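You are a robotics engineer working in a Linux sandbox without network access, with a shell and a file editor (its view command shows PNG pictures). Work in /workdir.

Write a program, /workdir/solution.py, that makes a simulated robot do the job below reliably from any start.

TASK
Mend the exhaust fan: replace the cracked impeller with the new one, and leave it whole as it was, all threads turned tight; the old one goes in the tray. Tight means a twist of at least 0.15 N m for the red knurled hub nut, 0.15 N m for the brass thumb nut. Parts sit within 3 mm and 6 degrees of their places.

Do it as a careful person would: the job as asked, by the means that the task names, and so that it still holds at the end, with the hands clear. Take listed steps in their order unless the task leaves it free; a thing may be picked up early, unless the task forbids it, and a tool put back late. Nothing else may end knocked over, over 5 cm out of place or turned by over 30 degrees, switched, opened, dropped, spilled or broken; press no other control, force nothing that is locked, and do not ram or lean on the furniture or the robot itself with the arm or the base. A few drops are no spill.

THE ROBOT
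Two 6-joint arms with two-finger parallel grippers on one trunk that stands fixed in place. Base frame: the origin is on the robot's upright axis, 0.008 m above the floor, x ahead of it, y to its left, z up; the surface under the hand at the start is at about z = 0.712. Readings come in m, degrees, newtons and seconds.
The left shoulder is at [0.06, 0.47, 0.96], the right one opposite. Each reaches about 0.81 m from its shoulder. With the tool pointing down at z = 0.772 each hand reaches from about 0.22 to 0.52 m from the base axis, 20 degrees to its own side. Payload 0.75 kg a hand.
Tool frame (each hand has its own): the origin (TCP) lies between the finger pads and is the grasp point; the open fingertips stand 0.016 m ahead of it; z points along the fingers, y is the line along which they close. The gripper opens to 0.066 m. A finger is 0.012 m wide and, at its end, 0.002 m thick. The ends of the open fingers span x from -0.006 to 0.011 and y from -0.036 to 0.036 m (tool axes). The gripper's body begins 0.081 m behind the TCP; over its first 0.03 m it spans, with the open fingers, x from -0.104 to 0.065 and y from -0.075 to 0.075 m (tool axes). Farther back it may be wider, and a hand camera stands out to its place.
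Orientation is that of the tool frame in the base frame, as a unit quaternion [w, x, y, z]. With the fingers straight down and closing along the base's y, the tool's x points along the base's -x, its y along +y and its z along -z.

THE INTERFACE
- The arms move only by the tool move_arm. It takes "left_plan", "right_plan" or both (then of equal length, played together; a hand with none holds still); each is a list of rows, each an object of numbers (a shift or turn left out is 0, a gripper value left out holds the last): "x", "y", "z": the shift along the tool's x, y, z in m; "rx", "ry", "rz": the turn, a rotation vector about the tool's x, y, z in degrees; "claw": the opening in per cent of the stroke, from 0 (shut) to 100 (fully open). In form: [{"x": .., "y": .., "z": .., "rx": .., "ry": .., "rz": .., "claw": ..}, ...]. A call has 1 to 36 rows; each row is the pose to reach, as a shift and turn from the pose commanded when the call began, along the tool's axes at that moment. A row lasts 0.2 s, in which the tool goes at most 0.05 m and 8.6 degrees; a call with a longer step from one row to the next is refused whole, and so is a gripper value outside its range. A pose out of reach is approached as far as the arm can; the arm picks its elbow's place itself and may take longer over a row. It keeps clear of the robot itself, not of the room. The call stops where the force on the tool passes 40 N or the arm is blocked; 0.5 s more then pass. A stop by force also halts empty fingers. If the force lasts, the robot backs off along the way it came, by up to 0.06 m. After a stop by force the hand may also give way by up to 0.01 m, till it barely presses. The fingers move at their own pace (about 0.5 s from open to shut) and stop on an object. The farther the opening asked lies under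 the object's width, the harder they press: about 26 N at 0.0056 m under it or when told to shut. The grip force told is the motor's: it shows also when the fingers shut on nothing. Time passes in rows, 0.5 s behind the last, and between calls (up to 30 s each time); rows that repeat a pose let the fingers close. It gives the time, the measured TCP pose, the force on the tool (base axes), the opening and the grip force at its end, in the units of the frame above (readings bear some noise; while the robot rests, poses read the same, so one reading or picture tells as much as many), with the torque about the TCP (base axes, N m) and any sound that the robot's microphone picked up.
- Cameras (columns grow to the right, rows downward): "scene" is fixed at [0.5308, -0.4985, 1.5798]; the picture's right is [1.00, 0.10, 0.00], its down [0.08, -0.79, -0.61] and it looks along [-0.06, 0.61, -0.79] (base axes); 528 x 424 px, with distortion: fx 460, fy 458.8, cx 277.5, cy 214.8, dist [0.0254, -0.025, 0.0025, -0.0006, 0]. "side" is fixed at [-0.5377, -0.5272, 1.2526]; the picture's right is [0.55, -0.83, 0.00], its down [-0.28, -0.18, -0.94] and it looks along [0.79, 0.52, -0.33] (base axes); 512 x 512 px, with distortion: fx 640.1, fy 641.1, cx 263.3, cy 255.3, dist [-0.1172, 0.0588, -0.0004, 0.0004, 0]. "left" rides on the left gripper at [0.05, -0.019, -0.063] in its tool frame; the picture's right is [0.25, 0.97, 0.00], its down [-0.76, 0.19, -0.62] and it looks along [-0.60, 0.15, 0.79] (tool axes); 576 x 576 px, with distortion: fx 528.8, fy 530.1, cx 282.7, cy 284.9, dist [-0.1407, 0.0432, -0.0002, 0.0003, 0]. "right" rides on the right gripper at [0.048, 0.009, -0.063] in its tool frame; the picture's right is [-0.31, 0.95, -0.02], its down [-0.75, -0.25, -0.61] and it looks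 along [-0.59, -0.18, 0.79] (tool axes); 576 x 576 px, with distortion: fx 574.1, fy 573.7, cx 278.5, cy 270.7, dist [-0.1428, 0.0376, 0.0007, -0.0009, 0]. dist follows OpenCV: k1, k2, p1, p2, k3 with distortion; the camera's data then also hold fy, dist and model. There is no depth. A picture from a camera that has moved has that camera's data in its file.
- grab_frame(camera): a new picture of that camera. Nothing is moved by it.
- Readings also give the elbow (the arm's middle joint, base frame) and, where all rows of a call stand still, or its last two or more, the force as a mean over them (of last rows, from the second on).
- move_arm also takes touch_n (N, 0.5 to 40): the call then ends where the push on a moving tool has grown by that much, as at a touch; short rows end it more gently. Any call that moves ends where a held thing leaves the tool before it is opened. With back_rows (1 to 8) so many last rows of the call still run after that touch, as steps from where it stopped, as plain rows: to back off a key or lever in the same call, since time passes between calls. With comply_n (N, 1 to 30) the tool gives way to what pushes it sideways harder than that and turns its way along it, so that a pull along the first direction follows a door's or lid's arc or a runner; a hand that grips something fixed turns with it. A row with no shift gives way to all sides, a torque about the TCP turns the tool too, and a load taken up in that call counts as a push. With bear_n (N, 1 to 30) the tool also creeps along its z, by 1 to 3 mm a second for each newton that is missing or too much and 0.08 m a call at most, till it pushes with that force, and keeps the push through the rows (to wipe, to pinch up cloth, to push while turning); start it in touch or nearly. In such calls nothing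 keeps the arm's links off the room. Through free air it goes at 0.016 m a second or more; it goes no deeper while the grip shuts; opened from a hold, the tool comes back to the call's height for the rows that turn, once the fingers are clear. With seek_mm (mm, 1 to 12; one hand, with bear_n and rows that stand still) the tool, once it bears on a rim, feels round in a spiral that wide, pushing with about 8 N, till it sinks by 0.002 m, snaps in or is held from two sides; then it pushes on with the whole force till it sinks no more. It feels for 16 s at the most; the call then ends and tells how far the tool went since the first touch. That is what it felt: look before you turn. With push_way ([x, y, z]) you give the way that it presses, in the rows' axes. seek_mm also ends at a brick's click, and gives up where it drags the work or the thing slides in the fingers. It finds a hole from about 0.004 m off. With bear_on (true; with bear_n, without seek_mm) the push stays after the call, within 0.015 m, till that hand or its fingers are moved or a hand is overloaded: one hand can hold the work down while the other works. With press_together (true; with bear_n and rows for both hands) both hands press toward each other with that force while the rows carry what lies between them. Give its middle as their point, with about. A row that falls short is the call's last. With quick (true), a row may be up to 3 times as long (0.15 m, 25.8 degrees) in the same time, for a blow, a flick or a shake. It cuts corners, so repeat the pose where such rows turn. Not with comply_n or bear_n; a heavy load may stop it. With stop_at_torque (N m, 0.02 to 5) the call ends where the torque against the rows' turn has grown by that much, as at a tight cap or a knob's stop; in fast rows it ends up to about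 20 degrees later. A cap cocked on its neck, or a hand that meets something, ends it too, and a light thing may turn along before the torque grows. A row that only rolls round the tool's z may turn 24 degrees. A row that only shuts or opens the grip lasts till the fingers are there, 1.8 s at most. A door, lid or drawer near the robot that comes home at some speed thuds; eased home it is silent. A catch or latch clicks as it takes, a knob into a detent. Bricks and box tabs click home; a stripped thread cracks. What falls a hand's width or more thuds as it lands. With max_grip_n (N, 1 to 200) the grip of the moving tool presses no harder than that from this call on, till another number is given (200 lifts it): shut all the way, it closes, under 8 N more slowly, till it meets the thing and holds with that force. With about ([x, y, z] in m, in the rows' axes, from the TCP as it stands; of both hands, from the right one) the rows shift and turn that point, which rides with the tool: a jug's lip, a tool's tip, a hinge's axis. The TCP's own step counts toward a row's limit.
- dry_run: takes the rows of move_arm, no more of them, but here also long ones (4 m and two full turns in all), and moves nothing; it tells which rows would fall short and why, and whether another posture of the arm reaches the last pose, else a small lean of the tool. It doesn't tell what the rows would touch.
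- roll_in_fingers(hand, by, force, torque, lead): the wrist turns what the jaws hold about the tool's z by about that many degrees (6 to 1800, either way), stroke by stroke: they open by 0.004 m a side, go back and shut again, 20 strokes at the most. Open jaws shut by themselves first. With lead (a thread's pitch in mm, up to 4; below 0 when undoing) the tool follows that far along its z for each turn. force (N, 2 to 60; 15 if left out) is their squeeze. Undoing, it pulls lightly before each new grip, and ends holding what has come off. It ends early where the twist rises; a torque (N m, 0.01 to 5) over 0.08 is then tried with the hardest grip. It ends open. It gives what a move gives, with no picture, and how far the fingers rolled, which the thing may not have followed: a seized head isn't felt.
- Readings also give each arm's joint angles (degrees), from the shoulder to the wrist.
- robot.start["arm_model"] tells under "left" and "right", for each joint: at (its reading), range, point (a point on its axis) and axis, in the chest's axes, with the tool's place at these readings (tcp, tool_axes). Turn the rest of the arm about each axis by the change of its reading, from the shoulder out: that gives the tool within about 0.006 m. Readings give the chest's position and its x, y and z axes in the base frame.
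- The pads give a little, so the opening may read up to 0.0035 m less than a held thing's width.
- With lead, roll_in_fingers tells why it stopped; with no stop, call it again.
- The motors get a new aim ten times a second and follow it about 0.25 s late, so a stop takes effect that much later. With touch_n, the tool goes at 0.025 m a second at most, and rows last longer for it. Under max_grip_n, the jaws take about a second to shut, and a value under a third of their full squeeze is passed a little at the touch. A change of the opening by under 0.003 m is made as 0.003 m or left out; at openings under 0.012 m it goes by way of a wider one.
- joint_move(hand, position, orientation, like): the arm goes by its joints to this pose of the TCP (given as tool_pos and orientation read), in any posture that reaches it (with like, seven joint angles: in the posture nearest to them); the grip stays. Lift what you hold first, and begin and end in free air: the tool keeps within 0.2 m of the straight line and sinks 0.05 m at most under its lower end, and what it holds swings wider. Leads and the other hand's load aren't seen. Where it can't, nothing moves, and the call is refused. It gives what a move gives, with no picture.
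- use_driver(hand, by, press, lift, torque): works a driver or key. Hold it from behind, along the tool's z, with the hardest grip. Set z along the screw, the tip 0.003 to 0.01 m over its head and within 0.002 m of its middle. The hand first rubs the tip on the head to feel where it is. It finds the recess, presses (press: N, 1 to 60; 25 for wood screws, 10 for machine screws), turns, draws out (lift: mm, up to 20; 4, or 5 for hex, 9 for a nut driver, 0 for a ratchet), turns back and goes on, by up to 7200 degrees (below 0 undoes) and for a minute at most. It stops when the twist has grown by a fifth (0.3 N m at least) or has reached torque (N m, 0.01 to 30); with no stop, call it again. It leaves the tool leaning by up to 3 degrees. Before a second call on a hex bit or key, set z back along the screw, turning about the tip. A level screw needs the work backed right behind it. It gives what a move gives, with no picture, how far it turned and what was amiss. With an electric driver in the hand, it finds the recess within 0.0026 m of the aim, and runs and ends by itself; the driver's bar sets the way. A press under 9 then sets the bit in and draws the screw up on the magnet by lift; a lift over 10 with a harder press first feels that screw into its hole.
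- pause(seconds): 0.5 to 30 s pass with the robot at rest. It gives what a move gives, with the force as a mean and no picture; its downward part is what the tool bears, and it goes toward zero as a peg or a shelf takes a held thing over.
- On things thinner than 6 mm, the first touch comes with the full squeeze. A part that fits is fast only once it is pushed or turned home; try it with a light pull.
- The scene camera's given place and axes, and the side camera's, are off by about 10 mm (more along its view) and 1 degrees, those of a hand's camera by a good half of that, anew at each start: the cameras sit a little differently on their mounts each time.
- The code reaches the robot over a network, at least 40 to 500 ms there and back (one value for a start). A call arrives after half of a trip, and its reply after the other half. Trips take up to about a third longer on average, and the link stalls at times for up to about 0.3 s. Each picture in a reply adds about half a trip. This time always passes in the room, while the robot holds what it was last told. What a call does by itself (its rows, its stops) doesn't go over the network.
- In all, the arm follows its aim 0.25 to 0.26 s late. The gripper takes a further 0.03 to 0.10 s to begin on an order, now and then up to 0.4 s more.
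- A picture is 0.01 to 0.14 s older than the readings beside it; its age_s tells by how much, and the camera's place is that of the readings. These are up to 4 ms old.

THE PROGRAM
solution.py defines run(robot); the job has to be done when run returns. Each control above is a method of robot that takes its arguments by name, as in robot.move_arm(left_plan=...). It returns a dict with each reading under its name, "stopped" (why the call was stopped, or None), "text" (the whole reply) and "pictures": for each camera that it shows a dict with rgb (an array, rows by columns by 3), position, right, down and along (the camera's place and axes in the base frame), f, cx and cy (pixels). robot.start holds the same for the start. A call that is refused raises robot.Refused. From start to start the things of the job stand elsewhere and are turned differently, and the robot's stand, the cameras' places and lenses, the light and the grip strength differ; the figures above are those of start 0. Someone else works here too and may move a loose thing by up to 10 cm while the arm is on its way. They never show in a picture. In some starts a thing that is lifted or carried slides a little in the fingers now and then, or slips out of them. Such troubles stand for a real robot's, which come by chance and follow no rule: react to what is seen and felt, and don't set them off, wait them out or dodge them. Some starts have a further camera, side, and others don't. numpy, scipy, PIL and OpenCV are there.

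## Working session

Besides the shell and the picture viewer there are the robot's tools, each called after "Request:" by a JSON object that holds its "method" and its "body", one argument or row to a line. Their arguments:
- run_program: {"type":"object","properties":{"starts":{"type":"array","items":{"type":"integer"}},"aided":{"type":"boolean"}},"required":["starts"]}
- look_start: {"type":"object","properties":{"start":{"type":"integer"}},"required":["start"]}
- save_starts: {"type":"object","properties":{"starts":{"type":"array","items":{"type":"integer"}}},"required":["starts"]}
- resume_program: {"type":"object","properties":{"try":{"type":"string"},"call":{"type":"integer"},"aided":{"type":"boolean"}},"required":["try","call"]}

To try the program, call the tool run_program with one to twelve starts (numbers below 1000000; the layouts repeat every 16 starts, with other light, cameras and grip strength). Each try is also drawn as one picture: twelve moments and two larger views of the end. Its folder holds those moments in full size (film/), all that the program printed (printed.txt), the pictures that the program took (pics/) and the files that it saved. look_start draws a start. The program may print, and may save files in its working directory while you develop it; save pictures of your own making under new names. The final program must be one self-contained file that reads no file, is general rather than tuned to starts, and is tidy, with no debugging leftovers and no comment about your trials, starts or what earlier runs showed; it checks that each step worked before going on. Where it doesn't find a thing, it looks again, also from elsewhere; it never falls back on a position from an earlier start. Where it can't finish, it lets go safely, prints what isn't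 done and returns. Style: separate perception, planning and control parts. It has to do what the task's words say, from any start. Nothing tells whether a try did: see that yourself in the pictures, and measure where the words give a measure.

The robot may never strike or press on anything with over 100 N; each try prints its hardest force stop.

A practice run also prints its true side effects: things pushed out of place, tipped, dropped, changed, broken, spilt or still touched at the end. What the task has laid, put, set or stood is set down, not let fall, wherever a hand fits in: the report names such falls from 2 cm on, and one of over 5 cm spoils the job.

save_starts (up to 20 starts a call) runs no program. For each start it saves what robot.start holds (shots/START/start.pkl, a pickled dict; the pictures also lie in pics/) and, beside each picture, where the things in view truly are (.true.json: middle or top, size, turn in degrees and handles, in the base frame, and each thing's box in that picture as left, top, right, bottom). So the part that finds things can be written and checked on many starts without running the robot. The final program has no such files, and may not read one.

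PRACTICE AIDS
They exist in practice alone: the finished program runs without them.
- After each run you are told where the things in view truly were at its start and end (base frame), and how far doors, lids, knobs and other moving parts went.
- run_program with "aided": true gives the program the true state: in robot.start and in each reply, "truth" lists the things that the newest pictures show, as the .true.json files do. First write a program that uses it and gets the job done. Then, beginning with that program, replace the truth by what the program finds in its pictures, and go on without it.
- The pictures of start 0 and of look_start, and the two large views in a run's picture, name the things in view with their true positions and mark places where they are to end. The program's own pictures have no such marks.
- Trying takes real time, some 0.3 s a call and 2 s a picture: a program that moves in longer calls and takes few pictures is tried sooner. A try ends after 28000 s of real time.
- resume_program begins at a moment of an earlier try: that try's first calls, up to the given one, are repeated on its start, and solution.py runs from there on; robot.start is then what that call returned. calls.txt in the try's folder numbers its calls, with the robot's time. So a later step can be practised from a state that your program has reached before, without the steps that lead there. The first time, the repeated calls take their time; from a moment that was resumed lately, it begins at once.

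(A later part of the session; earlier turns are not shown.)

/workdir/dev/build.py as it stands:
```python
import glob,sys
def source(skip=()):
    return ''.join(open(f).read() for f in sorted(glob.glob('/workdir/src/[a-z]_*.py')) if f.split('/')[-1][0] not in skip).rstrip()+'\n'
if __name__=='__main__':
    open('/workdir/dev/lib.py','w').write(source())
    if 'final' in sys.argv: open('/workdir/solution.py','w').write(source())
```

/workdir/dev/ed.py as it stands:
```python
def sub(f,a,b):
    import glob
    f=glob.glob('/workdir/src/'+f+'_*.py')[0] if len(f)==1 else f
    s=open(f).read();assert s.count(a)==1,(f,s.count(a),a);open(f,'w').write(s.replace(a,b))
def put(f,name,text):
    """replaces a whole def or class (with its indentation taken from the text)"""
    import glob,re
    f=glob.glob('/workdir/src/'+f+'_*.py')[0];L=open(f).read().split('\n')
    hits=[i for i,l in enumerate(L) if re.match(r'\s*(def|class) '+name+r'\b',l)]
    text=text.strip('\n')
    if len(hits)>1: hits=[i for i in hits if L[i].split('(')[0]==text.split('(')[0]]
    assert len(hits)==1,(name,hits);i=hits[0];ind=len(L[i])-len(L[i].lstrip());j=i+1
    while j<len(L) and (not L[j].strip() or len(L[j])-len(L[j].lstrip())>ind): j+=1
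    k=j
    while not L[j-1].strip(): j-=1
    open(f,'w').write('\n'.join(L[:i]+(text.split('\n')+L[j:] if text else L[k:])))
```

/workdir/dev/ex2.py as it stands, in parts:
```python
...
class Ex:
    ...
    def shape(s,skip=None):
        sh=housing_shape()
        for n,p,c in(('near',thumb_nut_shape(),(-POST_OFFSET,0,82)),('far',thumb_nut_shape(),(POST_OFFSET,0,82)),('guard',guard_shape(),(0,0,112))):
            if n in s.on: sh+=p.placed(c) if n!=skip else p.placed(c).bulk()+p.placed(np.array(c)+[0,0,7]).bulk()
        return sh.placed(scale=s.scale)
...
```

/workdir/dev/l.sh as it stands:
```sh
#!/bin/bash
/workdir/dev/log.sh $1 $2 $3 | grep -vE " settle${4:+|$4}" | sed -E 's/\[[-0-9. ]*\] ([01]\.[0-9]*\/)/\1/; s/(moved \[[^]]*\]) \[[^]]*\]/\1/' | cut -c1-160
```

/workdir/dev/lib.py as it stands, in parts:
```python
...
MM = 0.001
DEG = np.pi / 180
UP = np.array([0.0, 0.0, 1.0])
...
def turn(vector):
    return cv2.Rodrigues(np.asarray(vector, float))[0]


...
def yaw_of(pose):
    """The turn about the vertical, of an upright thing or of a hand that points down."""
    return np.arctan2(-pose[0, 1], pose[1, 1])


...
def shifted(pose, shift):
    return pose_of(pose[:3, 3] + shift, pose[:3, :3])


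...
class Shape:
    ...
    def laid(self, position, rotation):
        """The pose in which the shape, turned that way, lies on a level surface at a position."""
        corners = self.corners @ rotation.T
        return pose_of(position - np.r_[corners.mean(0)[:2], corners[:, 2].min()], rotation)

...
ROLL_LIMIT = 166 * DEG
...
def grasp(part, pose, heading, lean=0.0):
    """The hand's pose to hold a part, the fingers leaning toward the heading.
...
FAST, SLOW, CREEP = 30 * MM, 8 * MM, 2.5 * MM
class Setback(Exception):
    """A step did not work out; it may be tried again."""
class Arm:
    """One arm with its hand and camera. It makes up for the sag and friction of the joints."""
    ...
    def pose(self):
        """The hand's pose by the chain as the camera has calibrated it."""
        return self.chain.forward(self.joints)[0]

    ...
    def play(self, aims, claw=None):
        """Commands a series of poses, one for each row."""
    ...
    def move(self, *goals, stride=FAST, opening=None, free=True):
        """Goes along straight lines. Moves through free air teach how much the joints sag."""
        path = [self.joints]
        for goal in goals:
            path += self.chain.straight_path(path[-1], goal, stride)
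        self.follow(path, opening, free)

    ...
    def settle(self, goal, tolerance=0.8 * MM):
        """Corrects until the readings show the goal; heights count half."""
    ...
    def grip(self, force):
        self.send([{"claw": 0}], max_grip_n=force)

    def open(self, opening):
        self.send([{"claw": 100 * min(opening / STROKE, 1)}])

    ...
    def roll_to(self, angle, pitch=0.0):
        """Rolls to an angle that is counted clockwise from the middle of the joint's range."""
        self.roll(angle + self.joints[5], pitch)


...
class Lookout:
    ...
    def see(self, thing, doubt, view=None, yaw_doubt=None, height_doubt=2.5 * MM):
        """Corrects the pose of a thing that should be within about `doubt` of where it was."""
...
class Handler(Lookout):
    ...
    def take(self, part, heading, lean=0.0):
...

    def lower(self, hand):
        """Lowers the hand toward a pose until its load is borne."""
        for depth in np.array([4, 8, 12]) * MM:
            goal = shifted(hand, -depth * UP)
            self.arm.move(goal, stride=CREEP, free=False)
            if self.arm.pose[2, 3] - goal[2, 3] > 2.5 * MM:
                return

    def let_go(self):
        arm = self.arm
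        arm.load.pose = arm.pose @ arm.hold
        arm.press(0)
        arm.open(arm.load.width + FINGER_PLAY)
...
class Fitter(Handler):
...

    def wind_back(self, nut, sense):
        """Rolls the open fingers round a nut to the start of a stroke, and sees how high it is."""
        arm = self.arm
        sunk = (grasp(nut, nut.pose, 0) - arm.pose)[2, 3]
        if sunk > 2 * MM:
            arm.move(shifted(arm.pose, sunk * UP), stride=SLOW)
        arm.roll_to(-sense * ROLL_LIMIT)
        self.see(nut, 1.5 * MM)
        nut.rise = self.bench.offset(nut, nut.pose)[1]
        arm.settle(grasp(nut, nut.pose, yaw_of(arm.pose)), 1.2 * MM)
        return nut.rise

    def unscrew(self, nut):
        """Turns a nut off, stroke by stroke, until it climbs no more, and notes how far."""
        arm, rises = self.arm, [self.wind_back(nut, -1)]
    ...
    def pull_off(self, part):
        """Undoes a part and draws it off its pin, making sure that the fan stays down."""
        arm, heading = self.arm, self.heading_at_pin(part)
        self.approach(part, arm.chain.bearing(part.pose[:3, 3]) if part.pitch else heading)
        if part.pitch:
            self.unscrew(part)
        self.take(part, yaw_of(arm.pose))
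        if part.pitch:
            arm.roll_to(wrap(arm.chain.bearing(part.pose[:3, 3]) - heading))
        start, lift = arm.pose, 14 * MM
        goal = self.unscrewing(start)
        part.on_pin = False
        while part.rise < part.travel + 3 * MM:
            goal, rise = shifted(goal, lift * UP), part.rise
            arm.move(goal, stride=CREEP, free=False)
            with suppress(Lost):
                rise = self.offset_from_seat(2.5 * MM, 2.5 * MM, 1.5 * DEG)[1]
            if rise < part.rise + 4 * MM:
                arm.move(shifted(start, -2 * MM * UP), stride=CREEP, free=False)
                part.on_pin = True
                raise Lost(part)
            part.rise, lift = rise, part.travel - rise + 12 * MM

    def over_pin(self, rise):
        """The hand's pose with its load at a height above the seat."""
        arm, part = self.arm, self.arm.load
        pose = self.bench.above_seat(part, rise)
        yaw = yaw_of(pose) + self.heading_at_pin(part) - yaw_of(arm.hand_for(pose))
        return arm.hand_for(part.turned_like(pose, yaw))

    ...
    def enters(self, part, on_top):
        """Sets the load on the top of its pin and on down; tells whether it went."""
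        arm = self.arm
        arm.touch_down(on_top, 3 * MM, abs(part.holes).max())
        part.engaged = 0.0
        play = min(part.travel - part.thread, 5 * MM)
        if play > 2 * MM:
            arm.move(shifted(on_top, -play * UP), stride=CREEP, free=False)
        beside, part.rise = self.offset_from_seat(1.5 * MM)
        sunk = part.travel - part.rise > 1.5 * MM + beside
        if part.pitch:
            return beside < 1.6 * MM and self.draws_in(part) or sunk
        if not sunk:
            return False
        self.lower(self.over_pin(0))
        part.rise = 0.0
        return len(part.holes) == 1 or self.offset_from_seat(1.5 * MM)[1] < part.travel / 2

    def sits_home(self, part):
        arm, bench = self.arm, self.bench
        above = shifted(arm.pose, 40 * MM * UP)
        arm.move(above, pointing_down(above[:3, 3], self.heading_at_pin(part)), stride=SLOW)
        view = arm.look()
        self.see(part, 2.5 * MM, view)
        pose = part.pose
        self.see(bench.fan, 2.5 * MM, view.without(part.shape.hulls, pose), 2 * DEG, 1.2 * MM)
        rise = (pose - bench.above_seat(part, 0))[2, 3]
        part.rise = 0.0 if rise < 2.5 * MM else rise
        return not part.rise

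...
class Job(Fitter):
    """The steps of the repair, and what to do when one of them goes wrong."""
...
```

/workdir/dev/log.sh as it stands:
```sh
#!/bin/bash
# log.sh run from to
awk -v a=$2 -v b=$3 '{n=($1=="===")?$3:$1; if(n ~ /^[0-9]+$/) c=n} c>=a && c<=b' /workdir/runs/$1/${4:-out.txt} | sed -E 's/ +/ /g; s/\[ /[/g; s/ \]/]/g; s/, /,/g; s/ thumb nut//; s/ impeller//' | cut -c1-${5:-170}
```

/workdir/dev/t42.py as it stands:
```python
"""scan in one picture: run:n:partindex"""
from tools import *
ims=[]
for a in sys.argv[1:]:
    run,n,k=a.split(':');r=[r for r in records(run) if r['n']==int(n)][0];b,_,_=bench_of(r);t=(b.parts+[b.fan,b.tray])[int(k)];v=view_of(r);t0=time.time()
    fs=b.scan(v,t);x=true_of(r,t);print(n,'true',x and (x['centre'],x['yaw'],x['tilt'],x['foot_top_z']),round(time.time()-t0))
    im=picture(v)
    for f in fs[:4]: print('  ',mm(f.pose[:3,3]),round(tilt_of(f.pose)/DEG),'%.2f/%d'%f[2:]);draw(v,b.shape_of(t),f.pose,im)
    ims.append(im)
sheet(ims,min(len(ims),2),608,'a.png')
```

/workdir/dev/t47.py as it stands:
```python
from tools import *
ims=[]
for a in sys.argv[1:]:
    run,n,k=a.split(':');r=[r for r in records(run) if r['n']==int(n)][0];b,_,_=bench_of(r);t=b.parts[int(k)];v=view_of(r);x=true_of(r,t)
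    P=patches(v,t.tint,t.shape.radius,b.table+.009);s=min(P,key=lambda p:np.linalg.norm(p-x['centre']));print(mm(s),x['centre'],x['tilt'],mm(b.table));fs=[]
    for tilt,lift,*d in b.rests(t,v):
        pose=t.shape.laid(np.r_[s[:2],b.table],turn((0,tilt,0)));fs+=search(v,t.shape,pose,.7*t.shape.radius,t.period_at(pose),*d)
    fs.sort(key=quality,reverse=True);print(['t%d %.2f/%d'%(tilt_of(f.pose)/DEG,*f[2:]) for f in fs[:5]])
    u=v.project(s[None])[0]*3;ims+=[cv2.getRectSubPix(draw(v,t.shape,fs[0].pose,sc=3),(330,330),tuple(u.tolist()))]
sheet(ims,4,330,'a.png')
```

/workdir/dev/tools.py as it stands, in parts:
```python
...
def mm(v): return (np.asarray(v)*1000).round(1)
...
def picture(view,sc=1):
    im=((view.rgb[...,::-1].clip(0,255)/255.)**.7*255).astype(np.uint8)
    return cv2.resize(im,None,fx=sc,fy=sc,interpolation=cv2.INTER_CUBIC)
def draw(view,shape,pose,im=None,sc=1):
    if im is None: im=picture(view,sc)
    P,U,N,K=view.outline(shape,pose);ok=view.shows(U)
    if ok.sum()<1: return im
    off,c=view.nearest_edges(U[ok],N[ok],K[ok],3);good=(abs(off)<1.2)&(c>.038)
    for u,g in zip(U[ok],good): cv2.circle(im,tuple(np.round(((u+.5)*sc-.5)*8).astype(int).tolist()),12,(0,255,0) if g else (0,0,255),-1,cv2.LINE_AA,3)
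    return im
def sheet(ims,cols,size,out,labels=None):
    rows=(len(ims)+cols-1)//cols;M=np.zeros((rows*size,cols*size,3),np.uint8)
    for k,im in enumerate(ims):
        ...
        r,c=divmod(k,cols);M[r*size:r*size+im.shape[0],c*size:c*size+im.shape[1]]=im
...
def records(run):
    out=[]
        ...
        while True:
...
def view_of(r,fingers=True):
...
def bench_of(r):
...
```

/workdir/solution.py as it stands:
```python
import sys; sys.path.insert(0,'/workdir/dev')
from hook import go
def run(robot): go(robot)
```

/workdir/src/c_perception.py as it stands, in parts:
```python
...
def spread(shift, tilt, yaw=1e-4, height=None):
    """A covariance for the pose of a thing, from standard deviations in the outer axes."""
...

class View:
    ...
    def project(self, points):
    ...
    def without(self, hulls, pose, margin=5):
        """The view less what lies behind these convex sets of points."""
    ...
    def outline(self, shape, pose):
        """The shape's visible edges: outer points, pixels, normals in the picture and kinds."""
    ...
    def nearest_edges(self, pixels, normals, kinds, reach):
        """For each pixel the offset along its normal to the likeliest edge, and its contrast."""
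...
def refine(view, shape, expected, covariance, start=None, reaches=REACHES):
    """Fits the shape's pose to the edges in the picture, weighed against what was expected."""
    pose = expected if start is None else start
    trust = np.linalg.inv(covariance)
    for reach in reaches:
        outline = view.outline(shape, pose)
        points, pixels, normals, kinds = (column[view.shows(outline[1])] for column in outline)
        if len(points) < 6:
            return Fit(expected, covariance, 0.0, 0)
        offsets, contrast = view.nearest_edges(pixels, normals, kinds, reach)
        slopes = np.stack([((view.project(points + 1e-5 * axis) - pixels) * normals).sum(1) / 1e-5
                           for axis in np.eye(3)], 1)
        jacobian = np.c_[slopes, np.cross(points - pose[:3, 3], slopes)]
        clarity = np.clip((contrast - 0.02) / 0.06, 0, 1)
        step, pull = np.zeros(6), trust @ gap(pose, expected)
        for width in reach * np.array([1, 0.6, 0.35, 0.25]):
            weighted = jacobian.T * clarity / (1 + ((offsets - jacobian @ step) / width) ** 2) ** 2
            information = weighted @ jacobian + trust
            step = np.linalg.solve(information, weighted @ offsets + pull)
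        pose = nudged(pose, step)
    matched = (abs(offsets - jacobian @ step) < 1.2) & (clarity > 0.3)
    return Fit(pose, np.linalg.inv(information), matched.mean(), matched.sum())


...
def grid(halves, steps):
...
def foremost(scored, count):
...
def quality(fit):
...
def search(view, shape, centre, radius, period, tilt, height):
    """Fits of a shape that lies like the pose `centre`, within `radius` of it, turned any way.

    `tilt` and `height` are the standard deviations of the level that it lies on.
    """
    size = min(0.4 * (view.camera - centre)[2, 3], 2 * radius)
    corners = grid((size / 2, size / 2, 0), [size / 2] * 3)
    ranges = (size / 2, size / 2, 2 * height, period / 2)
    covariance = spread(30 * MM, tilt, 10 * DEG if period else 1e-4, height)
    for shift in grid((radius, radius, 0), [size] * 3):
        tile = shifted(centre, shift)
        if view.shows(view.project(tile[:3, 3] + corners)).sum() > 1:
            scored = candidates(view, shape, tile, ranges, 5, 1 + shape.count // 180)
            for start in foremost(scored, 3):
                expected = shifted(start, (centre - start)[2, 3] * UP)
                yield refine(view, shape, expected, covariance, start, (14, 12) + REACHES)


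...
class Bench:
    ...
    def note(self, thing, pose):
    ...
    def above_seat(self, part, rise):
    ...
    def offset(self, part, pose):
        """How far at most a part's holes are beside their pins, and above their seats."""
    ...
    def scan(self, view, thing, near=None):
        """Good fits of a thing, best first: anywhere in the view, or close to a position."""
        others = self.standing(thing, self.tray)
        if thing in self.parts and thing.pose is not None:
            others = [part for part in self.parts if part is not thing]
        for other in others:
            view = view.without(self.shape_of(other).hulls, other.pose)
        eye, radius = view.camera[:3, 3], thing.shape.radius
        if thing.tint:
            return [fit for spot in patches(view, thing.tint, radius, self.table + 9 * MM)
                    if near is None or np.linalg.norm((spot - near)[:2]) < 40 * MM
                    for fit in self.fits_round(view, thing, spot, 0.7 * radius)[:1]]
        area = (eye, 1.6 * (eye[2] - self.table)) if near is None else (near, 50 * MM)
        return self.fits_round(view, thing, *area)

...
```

View /workdir/v/a.png

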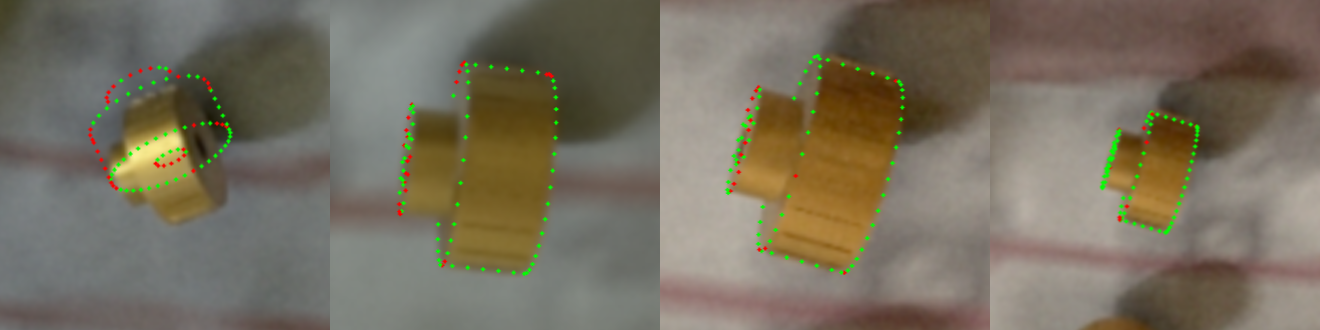

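```bash
cd /workdir && cat > /tmp/e.py <<'EOF'
import sys;sys.path.insert(0,'dev')
from ed import *
sub('c',"""    for shift in grid((radius, radius, 0), [size] * 3):
        tile = shifted(centre, shift)
""","""    tiles = [shifted(centre, shift) for shift in grid((radius, radius, 0), [size] * 3)]
    for tile in tiles:
""")
sub('c',"for start in foremost(scored, 3):","for start in foremost(scored, 3 if len(tiles) > 1 else 24):")
EOF
python /tmp/e.py; python dev/build.py; cd dev; python t47.py 032_start41:722:0 032_start34:655:1;  python t42.py 032_start41:722:0; cd ..; dev/l.sh 032_start38 542 600 | grep -v "moved\|press" | head -44
```

```text
[408.7 297.5 734.8] [0.407, 0.302, 0.734] 90 725.8
['t44 0.65/51', 't43 0.62/56', 't44 0.65/51', 't44 0.59/53', 't91 0.58/52']
[514.6 361.  739. ] [0.513, 0.355, 0.737] 90 730.0
['t89 0.74/64', 't89 0.74/64', 't89 0.72/63', 't89 0.71/62', 't89 0.71/62']
722 true ([0.407, 0.302, 0.734], 14.0, 90, [0.717, 0.75]) 2
   [587.3  38.2 738.1] 98 0.71/64
=== STEP 542 fit the guard (1361s)
543 grip guard l [30. 0.]
543 pick_up l guard 30 0
543 approach l guard 30 0
545 see guard [0.3 1.3 -1.7] 0.69/151 T[418,558,724] y29 t0
547 see guard [-0.4 -1.6 1.8] 0.80/163 T[418,558,724] y29 t0
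549 see guard [-0.2 0.2 0.2] 0.73/129 T[418,558,724] y29 t0
549 take l guard 30 0
552 thread_on l guard
554 held [-0.1 -0.2 -0.2] 0.71/103 w29.5 F[1.4 -0.2 -1.2] T[351,311,819] y-42 t0
554 see fan [0.9 -0.6 -0.1] 0.78/59 T[352,312,725] y-87 t0
554 offset [1. 35.4] travel 15.4
556 held [0.1 -0.3 -0.4] 0.71/104 w29.5 F[-1. 0.8 -1.8] T[352,312,808] y-42 t0
556 see fan [-0.2 0.1 -0.1] 0.68/54 T[352,312,725] y-87 t0
556 offset [1.3 24.6] travel 15.4
563 held [-0. 0.1 0.2] 0.73/107 w29.5 F[-0.7 -0.9 -1.2] T[352,312,795] y-42 t1
563 see fan [0.2 -0.2 -0.] 0.83/70 T[352,312,725] y-87 t0
563 offset [0.8 11.9] travel 15.4
563 lower l [358.7 318.9 838.8]
565 held [-0.6 -0. 0.6] 0.75/110 w29.6 F[-0.8 1.1 11.4] T[353,312,785] y-42 t0
565 see fan [-0. -0.3 -0.] 0.89/65 T[352,312,725] y-87 t0
565 offset [1.1 0.3] travel 15.4
565 let_go l
567 sits_home l guard
569 see guard [0.2 -0. -0.2] 0.78/170 T[353,312,785] y-42 t0 rise 0.02
569 see fan [-1.1 -5.7 1.2] 0.39/36 T[352,312,725] y-87 t0
Setback: the fan is not where it was.
569 withdraw l
572 find l fan
574 scan fan [357 321 726] t0 0.72/317 T[352,312,725] y-87 t0
576 scan fan [357 321 725] t0 0.76/344 T[352,312,725] y-87 t0
576 approach l guard -41
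578 see fan [0.9 -0.3 -1.] 0.74/212 T[352,312,725] y-87 t0
580 see guard [0.1 -0.3 -0.1] 0.84/169 T[353,312,785] y-42 t0 rise -0.10
582 see guard [-0. 0. 0.2] 0.73/129 T[353,312,785] y-42 t0 rise 0.09
582 sits_home l guard
584 see guard [0.1 -0.4 -0.2] 0.80/174 T[353,312,785] y-42 t0 rise -0.13
584 see fan [0.2 -2. -1.8] 0.48/37 T[352,312,725] y-87 t0
Setback: the fan is not where it was.
584 withdraw l
587 find l fan
589 scan fan [357 322 725] t0 0.71/313 T[352,312,725] y-87 t0
591 scan fan [357 321 725] t0 0.73/324 T[352,312,725] y-87 t0
591 approach l guard -41
```

```bash
cd /workdir/dev && cat > t48.py <<'EOF'
from tools import *
r=[r for r in records('032_start41') if r['n']==722][0];b,_,_=bench_of(r);t=b.parts[0];v=view_of(r);s=np.array([408.7,297.5,734.8])/1000;fs=[]
for yaw in range(0,360,15):
  for dz in(0,-.008):
    p=t.shape.laid(np.r_[s[:2],b.table+dz],turn(UP*yaw*DEG)@turn((0,90*DEG,0)));f=refine(v,t.shape,p,spread(.03,2*DEG,10*DEG,.003),None,(6,4,3,3));fs.append((quality(f),yaw,f))
fs.sort(key=lambda f:-f[0]);print([(y,mm(f.pose[:3,3]),f[2:]) for _,y,f in fs[:3]])
u=v.project(s[None])[0]*4;sheet([cv2.getRectSubPix(im,(400,400),tuple(u.tolist())) for im in(picture(v,4),draw(v,t.shape,fs[0][2].pose,sc=4))],2,400,'a.png')
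EOF
python t48.py; cd ..;  dev/l.sh 032_start44 795 812 | grep -v "moved\|press" | head; dev/l.sh 032_start36 200 222 | grep -v "moved\|press" | head -20;  dev/l.sh 032_start109 338 372 | grep -v "press" | head -30
```

```text
[(105, array([408.2, 289.9, 737.2]), (np.float64(0.9886363636363636), np.int64(87))), (105, array([410.6, 289.1, 732.8]), (np.float64(0.9886363636363636), np.int64(87))), (120, array([408.2, 289.9, 737.2]), (np.float64(0.9886363636363636), np.int64(87)))]
801 sits_home l near
803 see near [-0.2 0.7 0.1] 0.90/69 T[296,329,774] y-113 t0 rise -0.17
803 see fan [-2.5 -2.7 -0.3] 0.27/51 T[369,267,712] y-85 t0
Setback: the fan is not where it was.
803 withdraw l
806 find l fan
808 scan fan [368 271 716] t0 0.85/459 T[369,267,712] y-85 t0
810 scan fan [367 272 716] t0 0.84/440 T[369,267,712] y-85 t0
810 approach l near -40
812 see fan [0.4 -0.4 -0.5] 0.84/325 T[369,267,712] y-85 t0
202 take l far 161
210 held [1.6 -1.7 0.7] 0.96/44 w22.9 F[-4.2 4.2 -7.6] T[523,158,785] y15 t1
210 see fan [-5.5 -0.5 1.4] 0.81/112 T[479,245,713] y-108 t1
210 offset [1.1 6.1] travel 11.5
Setback: the far is not where it was.
211 withdraw l
211 let_go l
216 find l far
219 see fan [-0.1 -0.1 -2.4] 0.77/214 T[480,245,713] y-108 t0
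219 on pin far [-0.2 0.1 -0.3] 0.96/75 5.4
219 pull_off l far
219 approach l far -34
221 see fan [0.7 -0.2 0.6] 0.74/155 T[480,245,713] y-108 t0
338 see hub nut [-1.2 0.1 0.5] 0.86/82 T[438,293,792] y46 t0 rise 6.43
343 see hub nut [-0.1 -0.2 -0.3] 0.91/86 T[438,293,792] y17 t0 rise 6.18
344 take l hub nut 175
347 moved [0.2 -0.7 0.] F [-0.8 1. -1.3]
348 held [-0.5 -0.8 0.2] 0.96/52 w22.1 F[-0.8 1. -1.3] T[438,292,805] y-15 t1
348 see fan [-10.7 -2.5 0.1] 0.50/103 T[437,292,717] y-68 t0
349 moved [0. 0.2 1.8] F [-3.6 0.6 1.2]
Setback: the hub nut is not where it was.
349 withdraw l
349 let_go l
354 find l hub nut
357 see fan [-8.6 -2.5 -0.1] 0.97/282 T[437,293,717] y-68 t0
357 on pin hub nut [-0.3 0. 2.4] 0.95/97 7.0
357 pull_off l hub nut
357 approach l hub nut -25
359 see fan [0.3 0.1 -0.1] 0.96/310 T[437,293,717] y-68 t0
361 see hub nut [0.5 0. 0.1] 0.93/96 T[437,293,792] y-27 t0 rise 7.07
363 see hub nut [0.1 0.1 -0.4] 0.85/82 T[437,293,792] y-27 t0 rise 6.66
363 unscrew l hub nut
365 see hub nut [-2.8 -1. -0.1] 0.86/82 T[437,293,792] y-27 t0 rise 6.59
Setback: stopped in row 4 (left hand): the held thing left the tool; the commanded pose is now the measured one.
```

View /workdir/v/a.png

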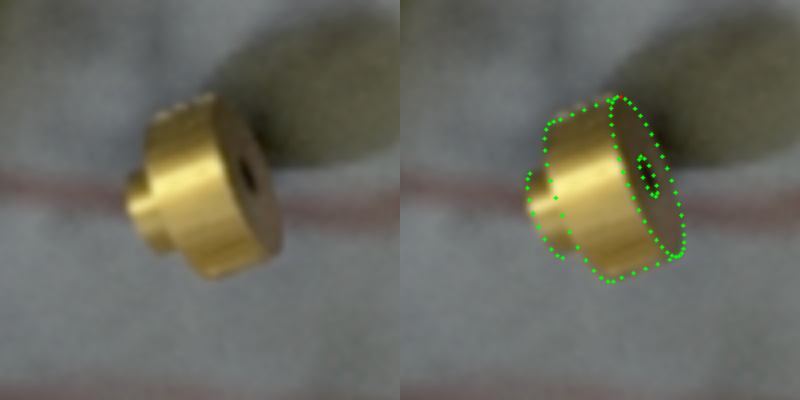

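```bash
cd /workdir && cat > /tmp/e.py <<'EOF'
import sys;sys.path.insert(0,'dev')
from ed import *
sub('c',"""        offsets, contrast = view.nearest_edges(pixels, normals, kinds, reach)
""","""        reach = min(reach, 2 + int(0.17 * outline[1].std(0).sum()))
        offsets, contrast = view.nearest_edges(pixels, normals, kinds, reach)
""")
sub('c',"spot, 0.7 * radius)[:1]]","spot, 1.3 * radius)[:1]]")
sub('c',"3 if len(tiles) > 1 else 24","3 if len(tiles) > 1 else 12")
put('f','lower','''
    def lower(self, hand):
        """Lowers the hand toward a pose until its load is borne; gives how far short it ends."""
        arm = self.arm
        stages = np.arange(8 * MM, (arm.pose - hand)[2, 3] - 8 * MM, 12 * MM)
        for height in np.r_[stages[::-1], -4 * MM, -8 * MM, -12 * MM]:
            arm.move(shifted(hand, height * UP), stride=CREEP, free=False)
            short = (arm.pose - hand)[2, 3]
            if short - height > (7 if height > 0 else 2.5) * MM:
                break
        return short
''')
sub('f',"""        if not sunk:
            return False
        self.lower(self.over_pin(0))
""","""        if not sunk or self.lower(self.over_pin(0)) > 12 * MM:
            return False
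""")
put('f','wind_back','''
    def wind_back(self, nut, sense):
        """Rolls the open fingers round a nut to the start of a stroke, and sees how high it is."""
        arm, bench = self.arm, self.bench
        sunk = (grasp(nut, nut.pose, 0) - arm.pose)[2, 3]
        if sunk > 2 * MM:
            arm.move(shifted(arm.pose, sunk * UP), stride=SLOW)
        arm.roll_to(-sense * ROLL_LIMIT)
        self.see(nut, 1.5 * MM)
        x, y, nut.rise = (nut.pose - bench.above_seat(nut, 0))[:3, 3]
        bench.note(bench.fan, shifted(bench.fan.pose, (x, y, 0)))
        arm.settle(grasp(nut, nut.pose, yaw_of(arm.pose)), 1.2 * MM)
        return nut.rise
''')
sub('f',"""        self.see(bench.fan, 2.5 * MM, view.without(part.shape.hulls, pose), 2 * DEG, 1.2 * MM)
""","""        with suppress(Lost):
            self.see(bench.fan, 2.5 * MM, view.without(part.shape.hulls, pose), 2 * DEG, 1.2 * MM)
""")
EOF
python /tmp/e.py; python dev/build.py; cd dev; python t42.py 032_start41:722:0 032_start34:653:1 032_start34:655:1 032_start109:712:1 032_start109:714:1
cat > inject.py <<'EOF'
# test only: lets a lifted part fall now and then
def inject(job,spy,chance=.4):
    import random,lib,numpy as np
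    rnd=random.Random(str(spy.start['left_tool_pos']));st=dict(z=None,done=set());take,play=lib.Job.take,lib.Arm.play
    def tk(j,p,*a):
        take(j,p,*a);key=(p.name,p.on_pin);st['z']=None
        if key not in st['done'] and rnd.random()<chance: st['z']=j.arm.aim[2,3]+rnd.uniform(.02,.05)
        st['done'].add(key)
    def pl(a,aims,claw=None):
        k=next((k for k,m in enumerate(aims) if a.load and st['z'] and m[2,3]>st['z']),None)
        if k is None: return play(a,aims,claw)
        st['z']=None;play(a,aims[:k+1],claw);p=a.load;P=a.pose@a.hold
        a.open(a.opening+.008);a.grip(20)
        raise lib.Setback('INJECTED %s at %d over table, %d over seat, %d beside'%(p.name,(P[2,3]-job.bench.table)*1000,*np.array(job.bench.offset(p,P))[::-1]*1000))
    lib.Job.take=tk;lib.Arm.play=pl
inject(job,spy)
EOF
cp inject.py /tmp/patch.py
```

```text
722 true ([0.407, 0.302, 0.734], 14.0, 90, [0.717, 0.75]) 1
   [408.2 289.9 737.2] 90 0.99/87
   [587.5  38.  737.9] 98 0.71/64
653 true ([0.513, 0.355, 0.737], 164.0, 90, [0.721, 0.753]) 0
   [509.4 349.1 742.9] 88 0.95/84
655 true ([0.513, 0.355, 0.737], 164.0, 90, [0.721, 0.753]) 0
   [509.7 350.4 742.8] 90 0.74/64
712 true ([0.391, 0.438, 0.728], -9.0, 90, [0.712, 0.744]) 0
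   [388.2 428.7 732.1] 88 0.76/67
714 true ([0.391, 0.438, 0.728], -9.0, 90, [0.712, 0.744]) 0
   [394.9 429.1 729.6] 90 0.82/72
```

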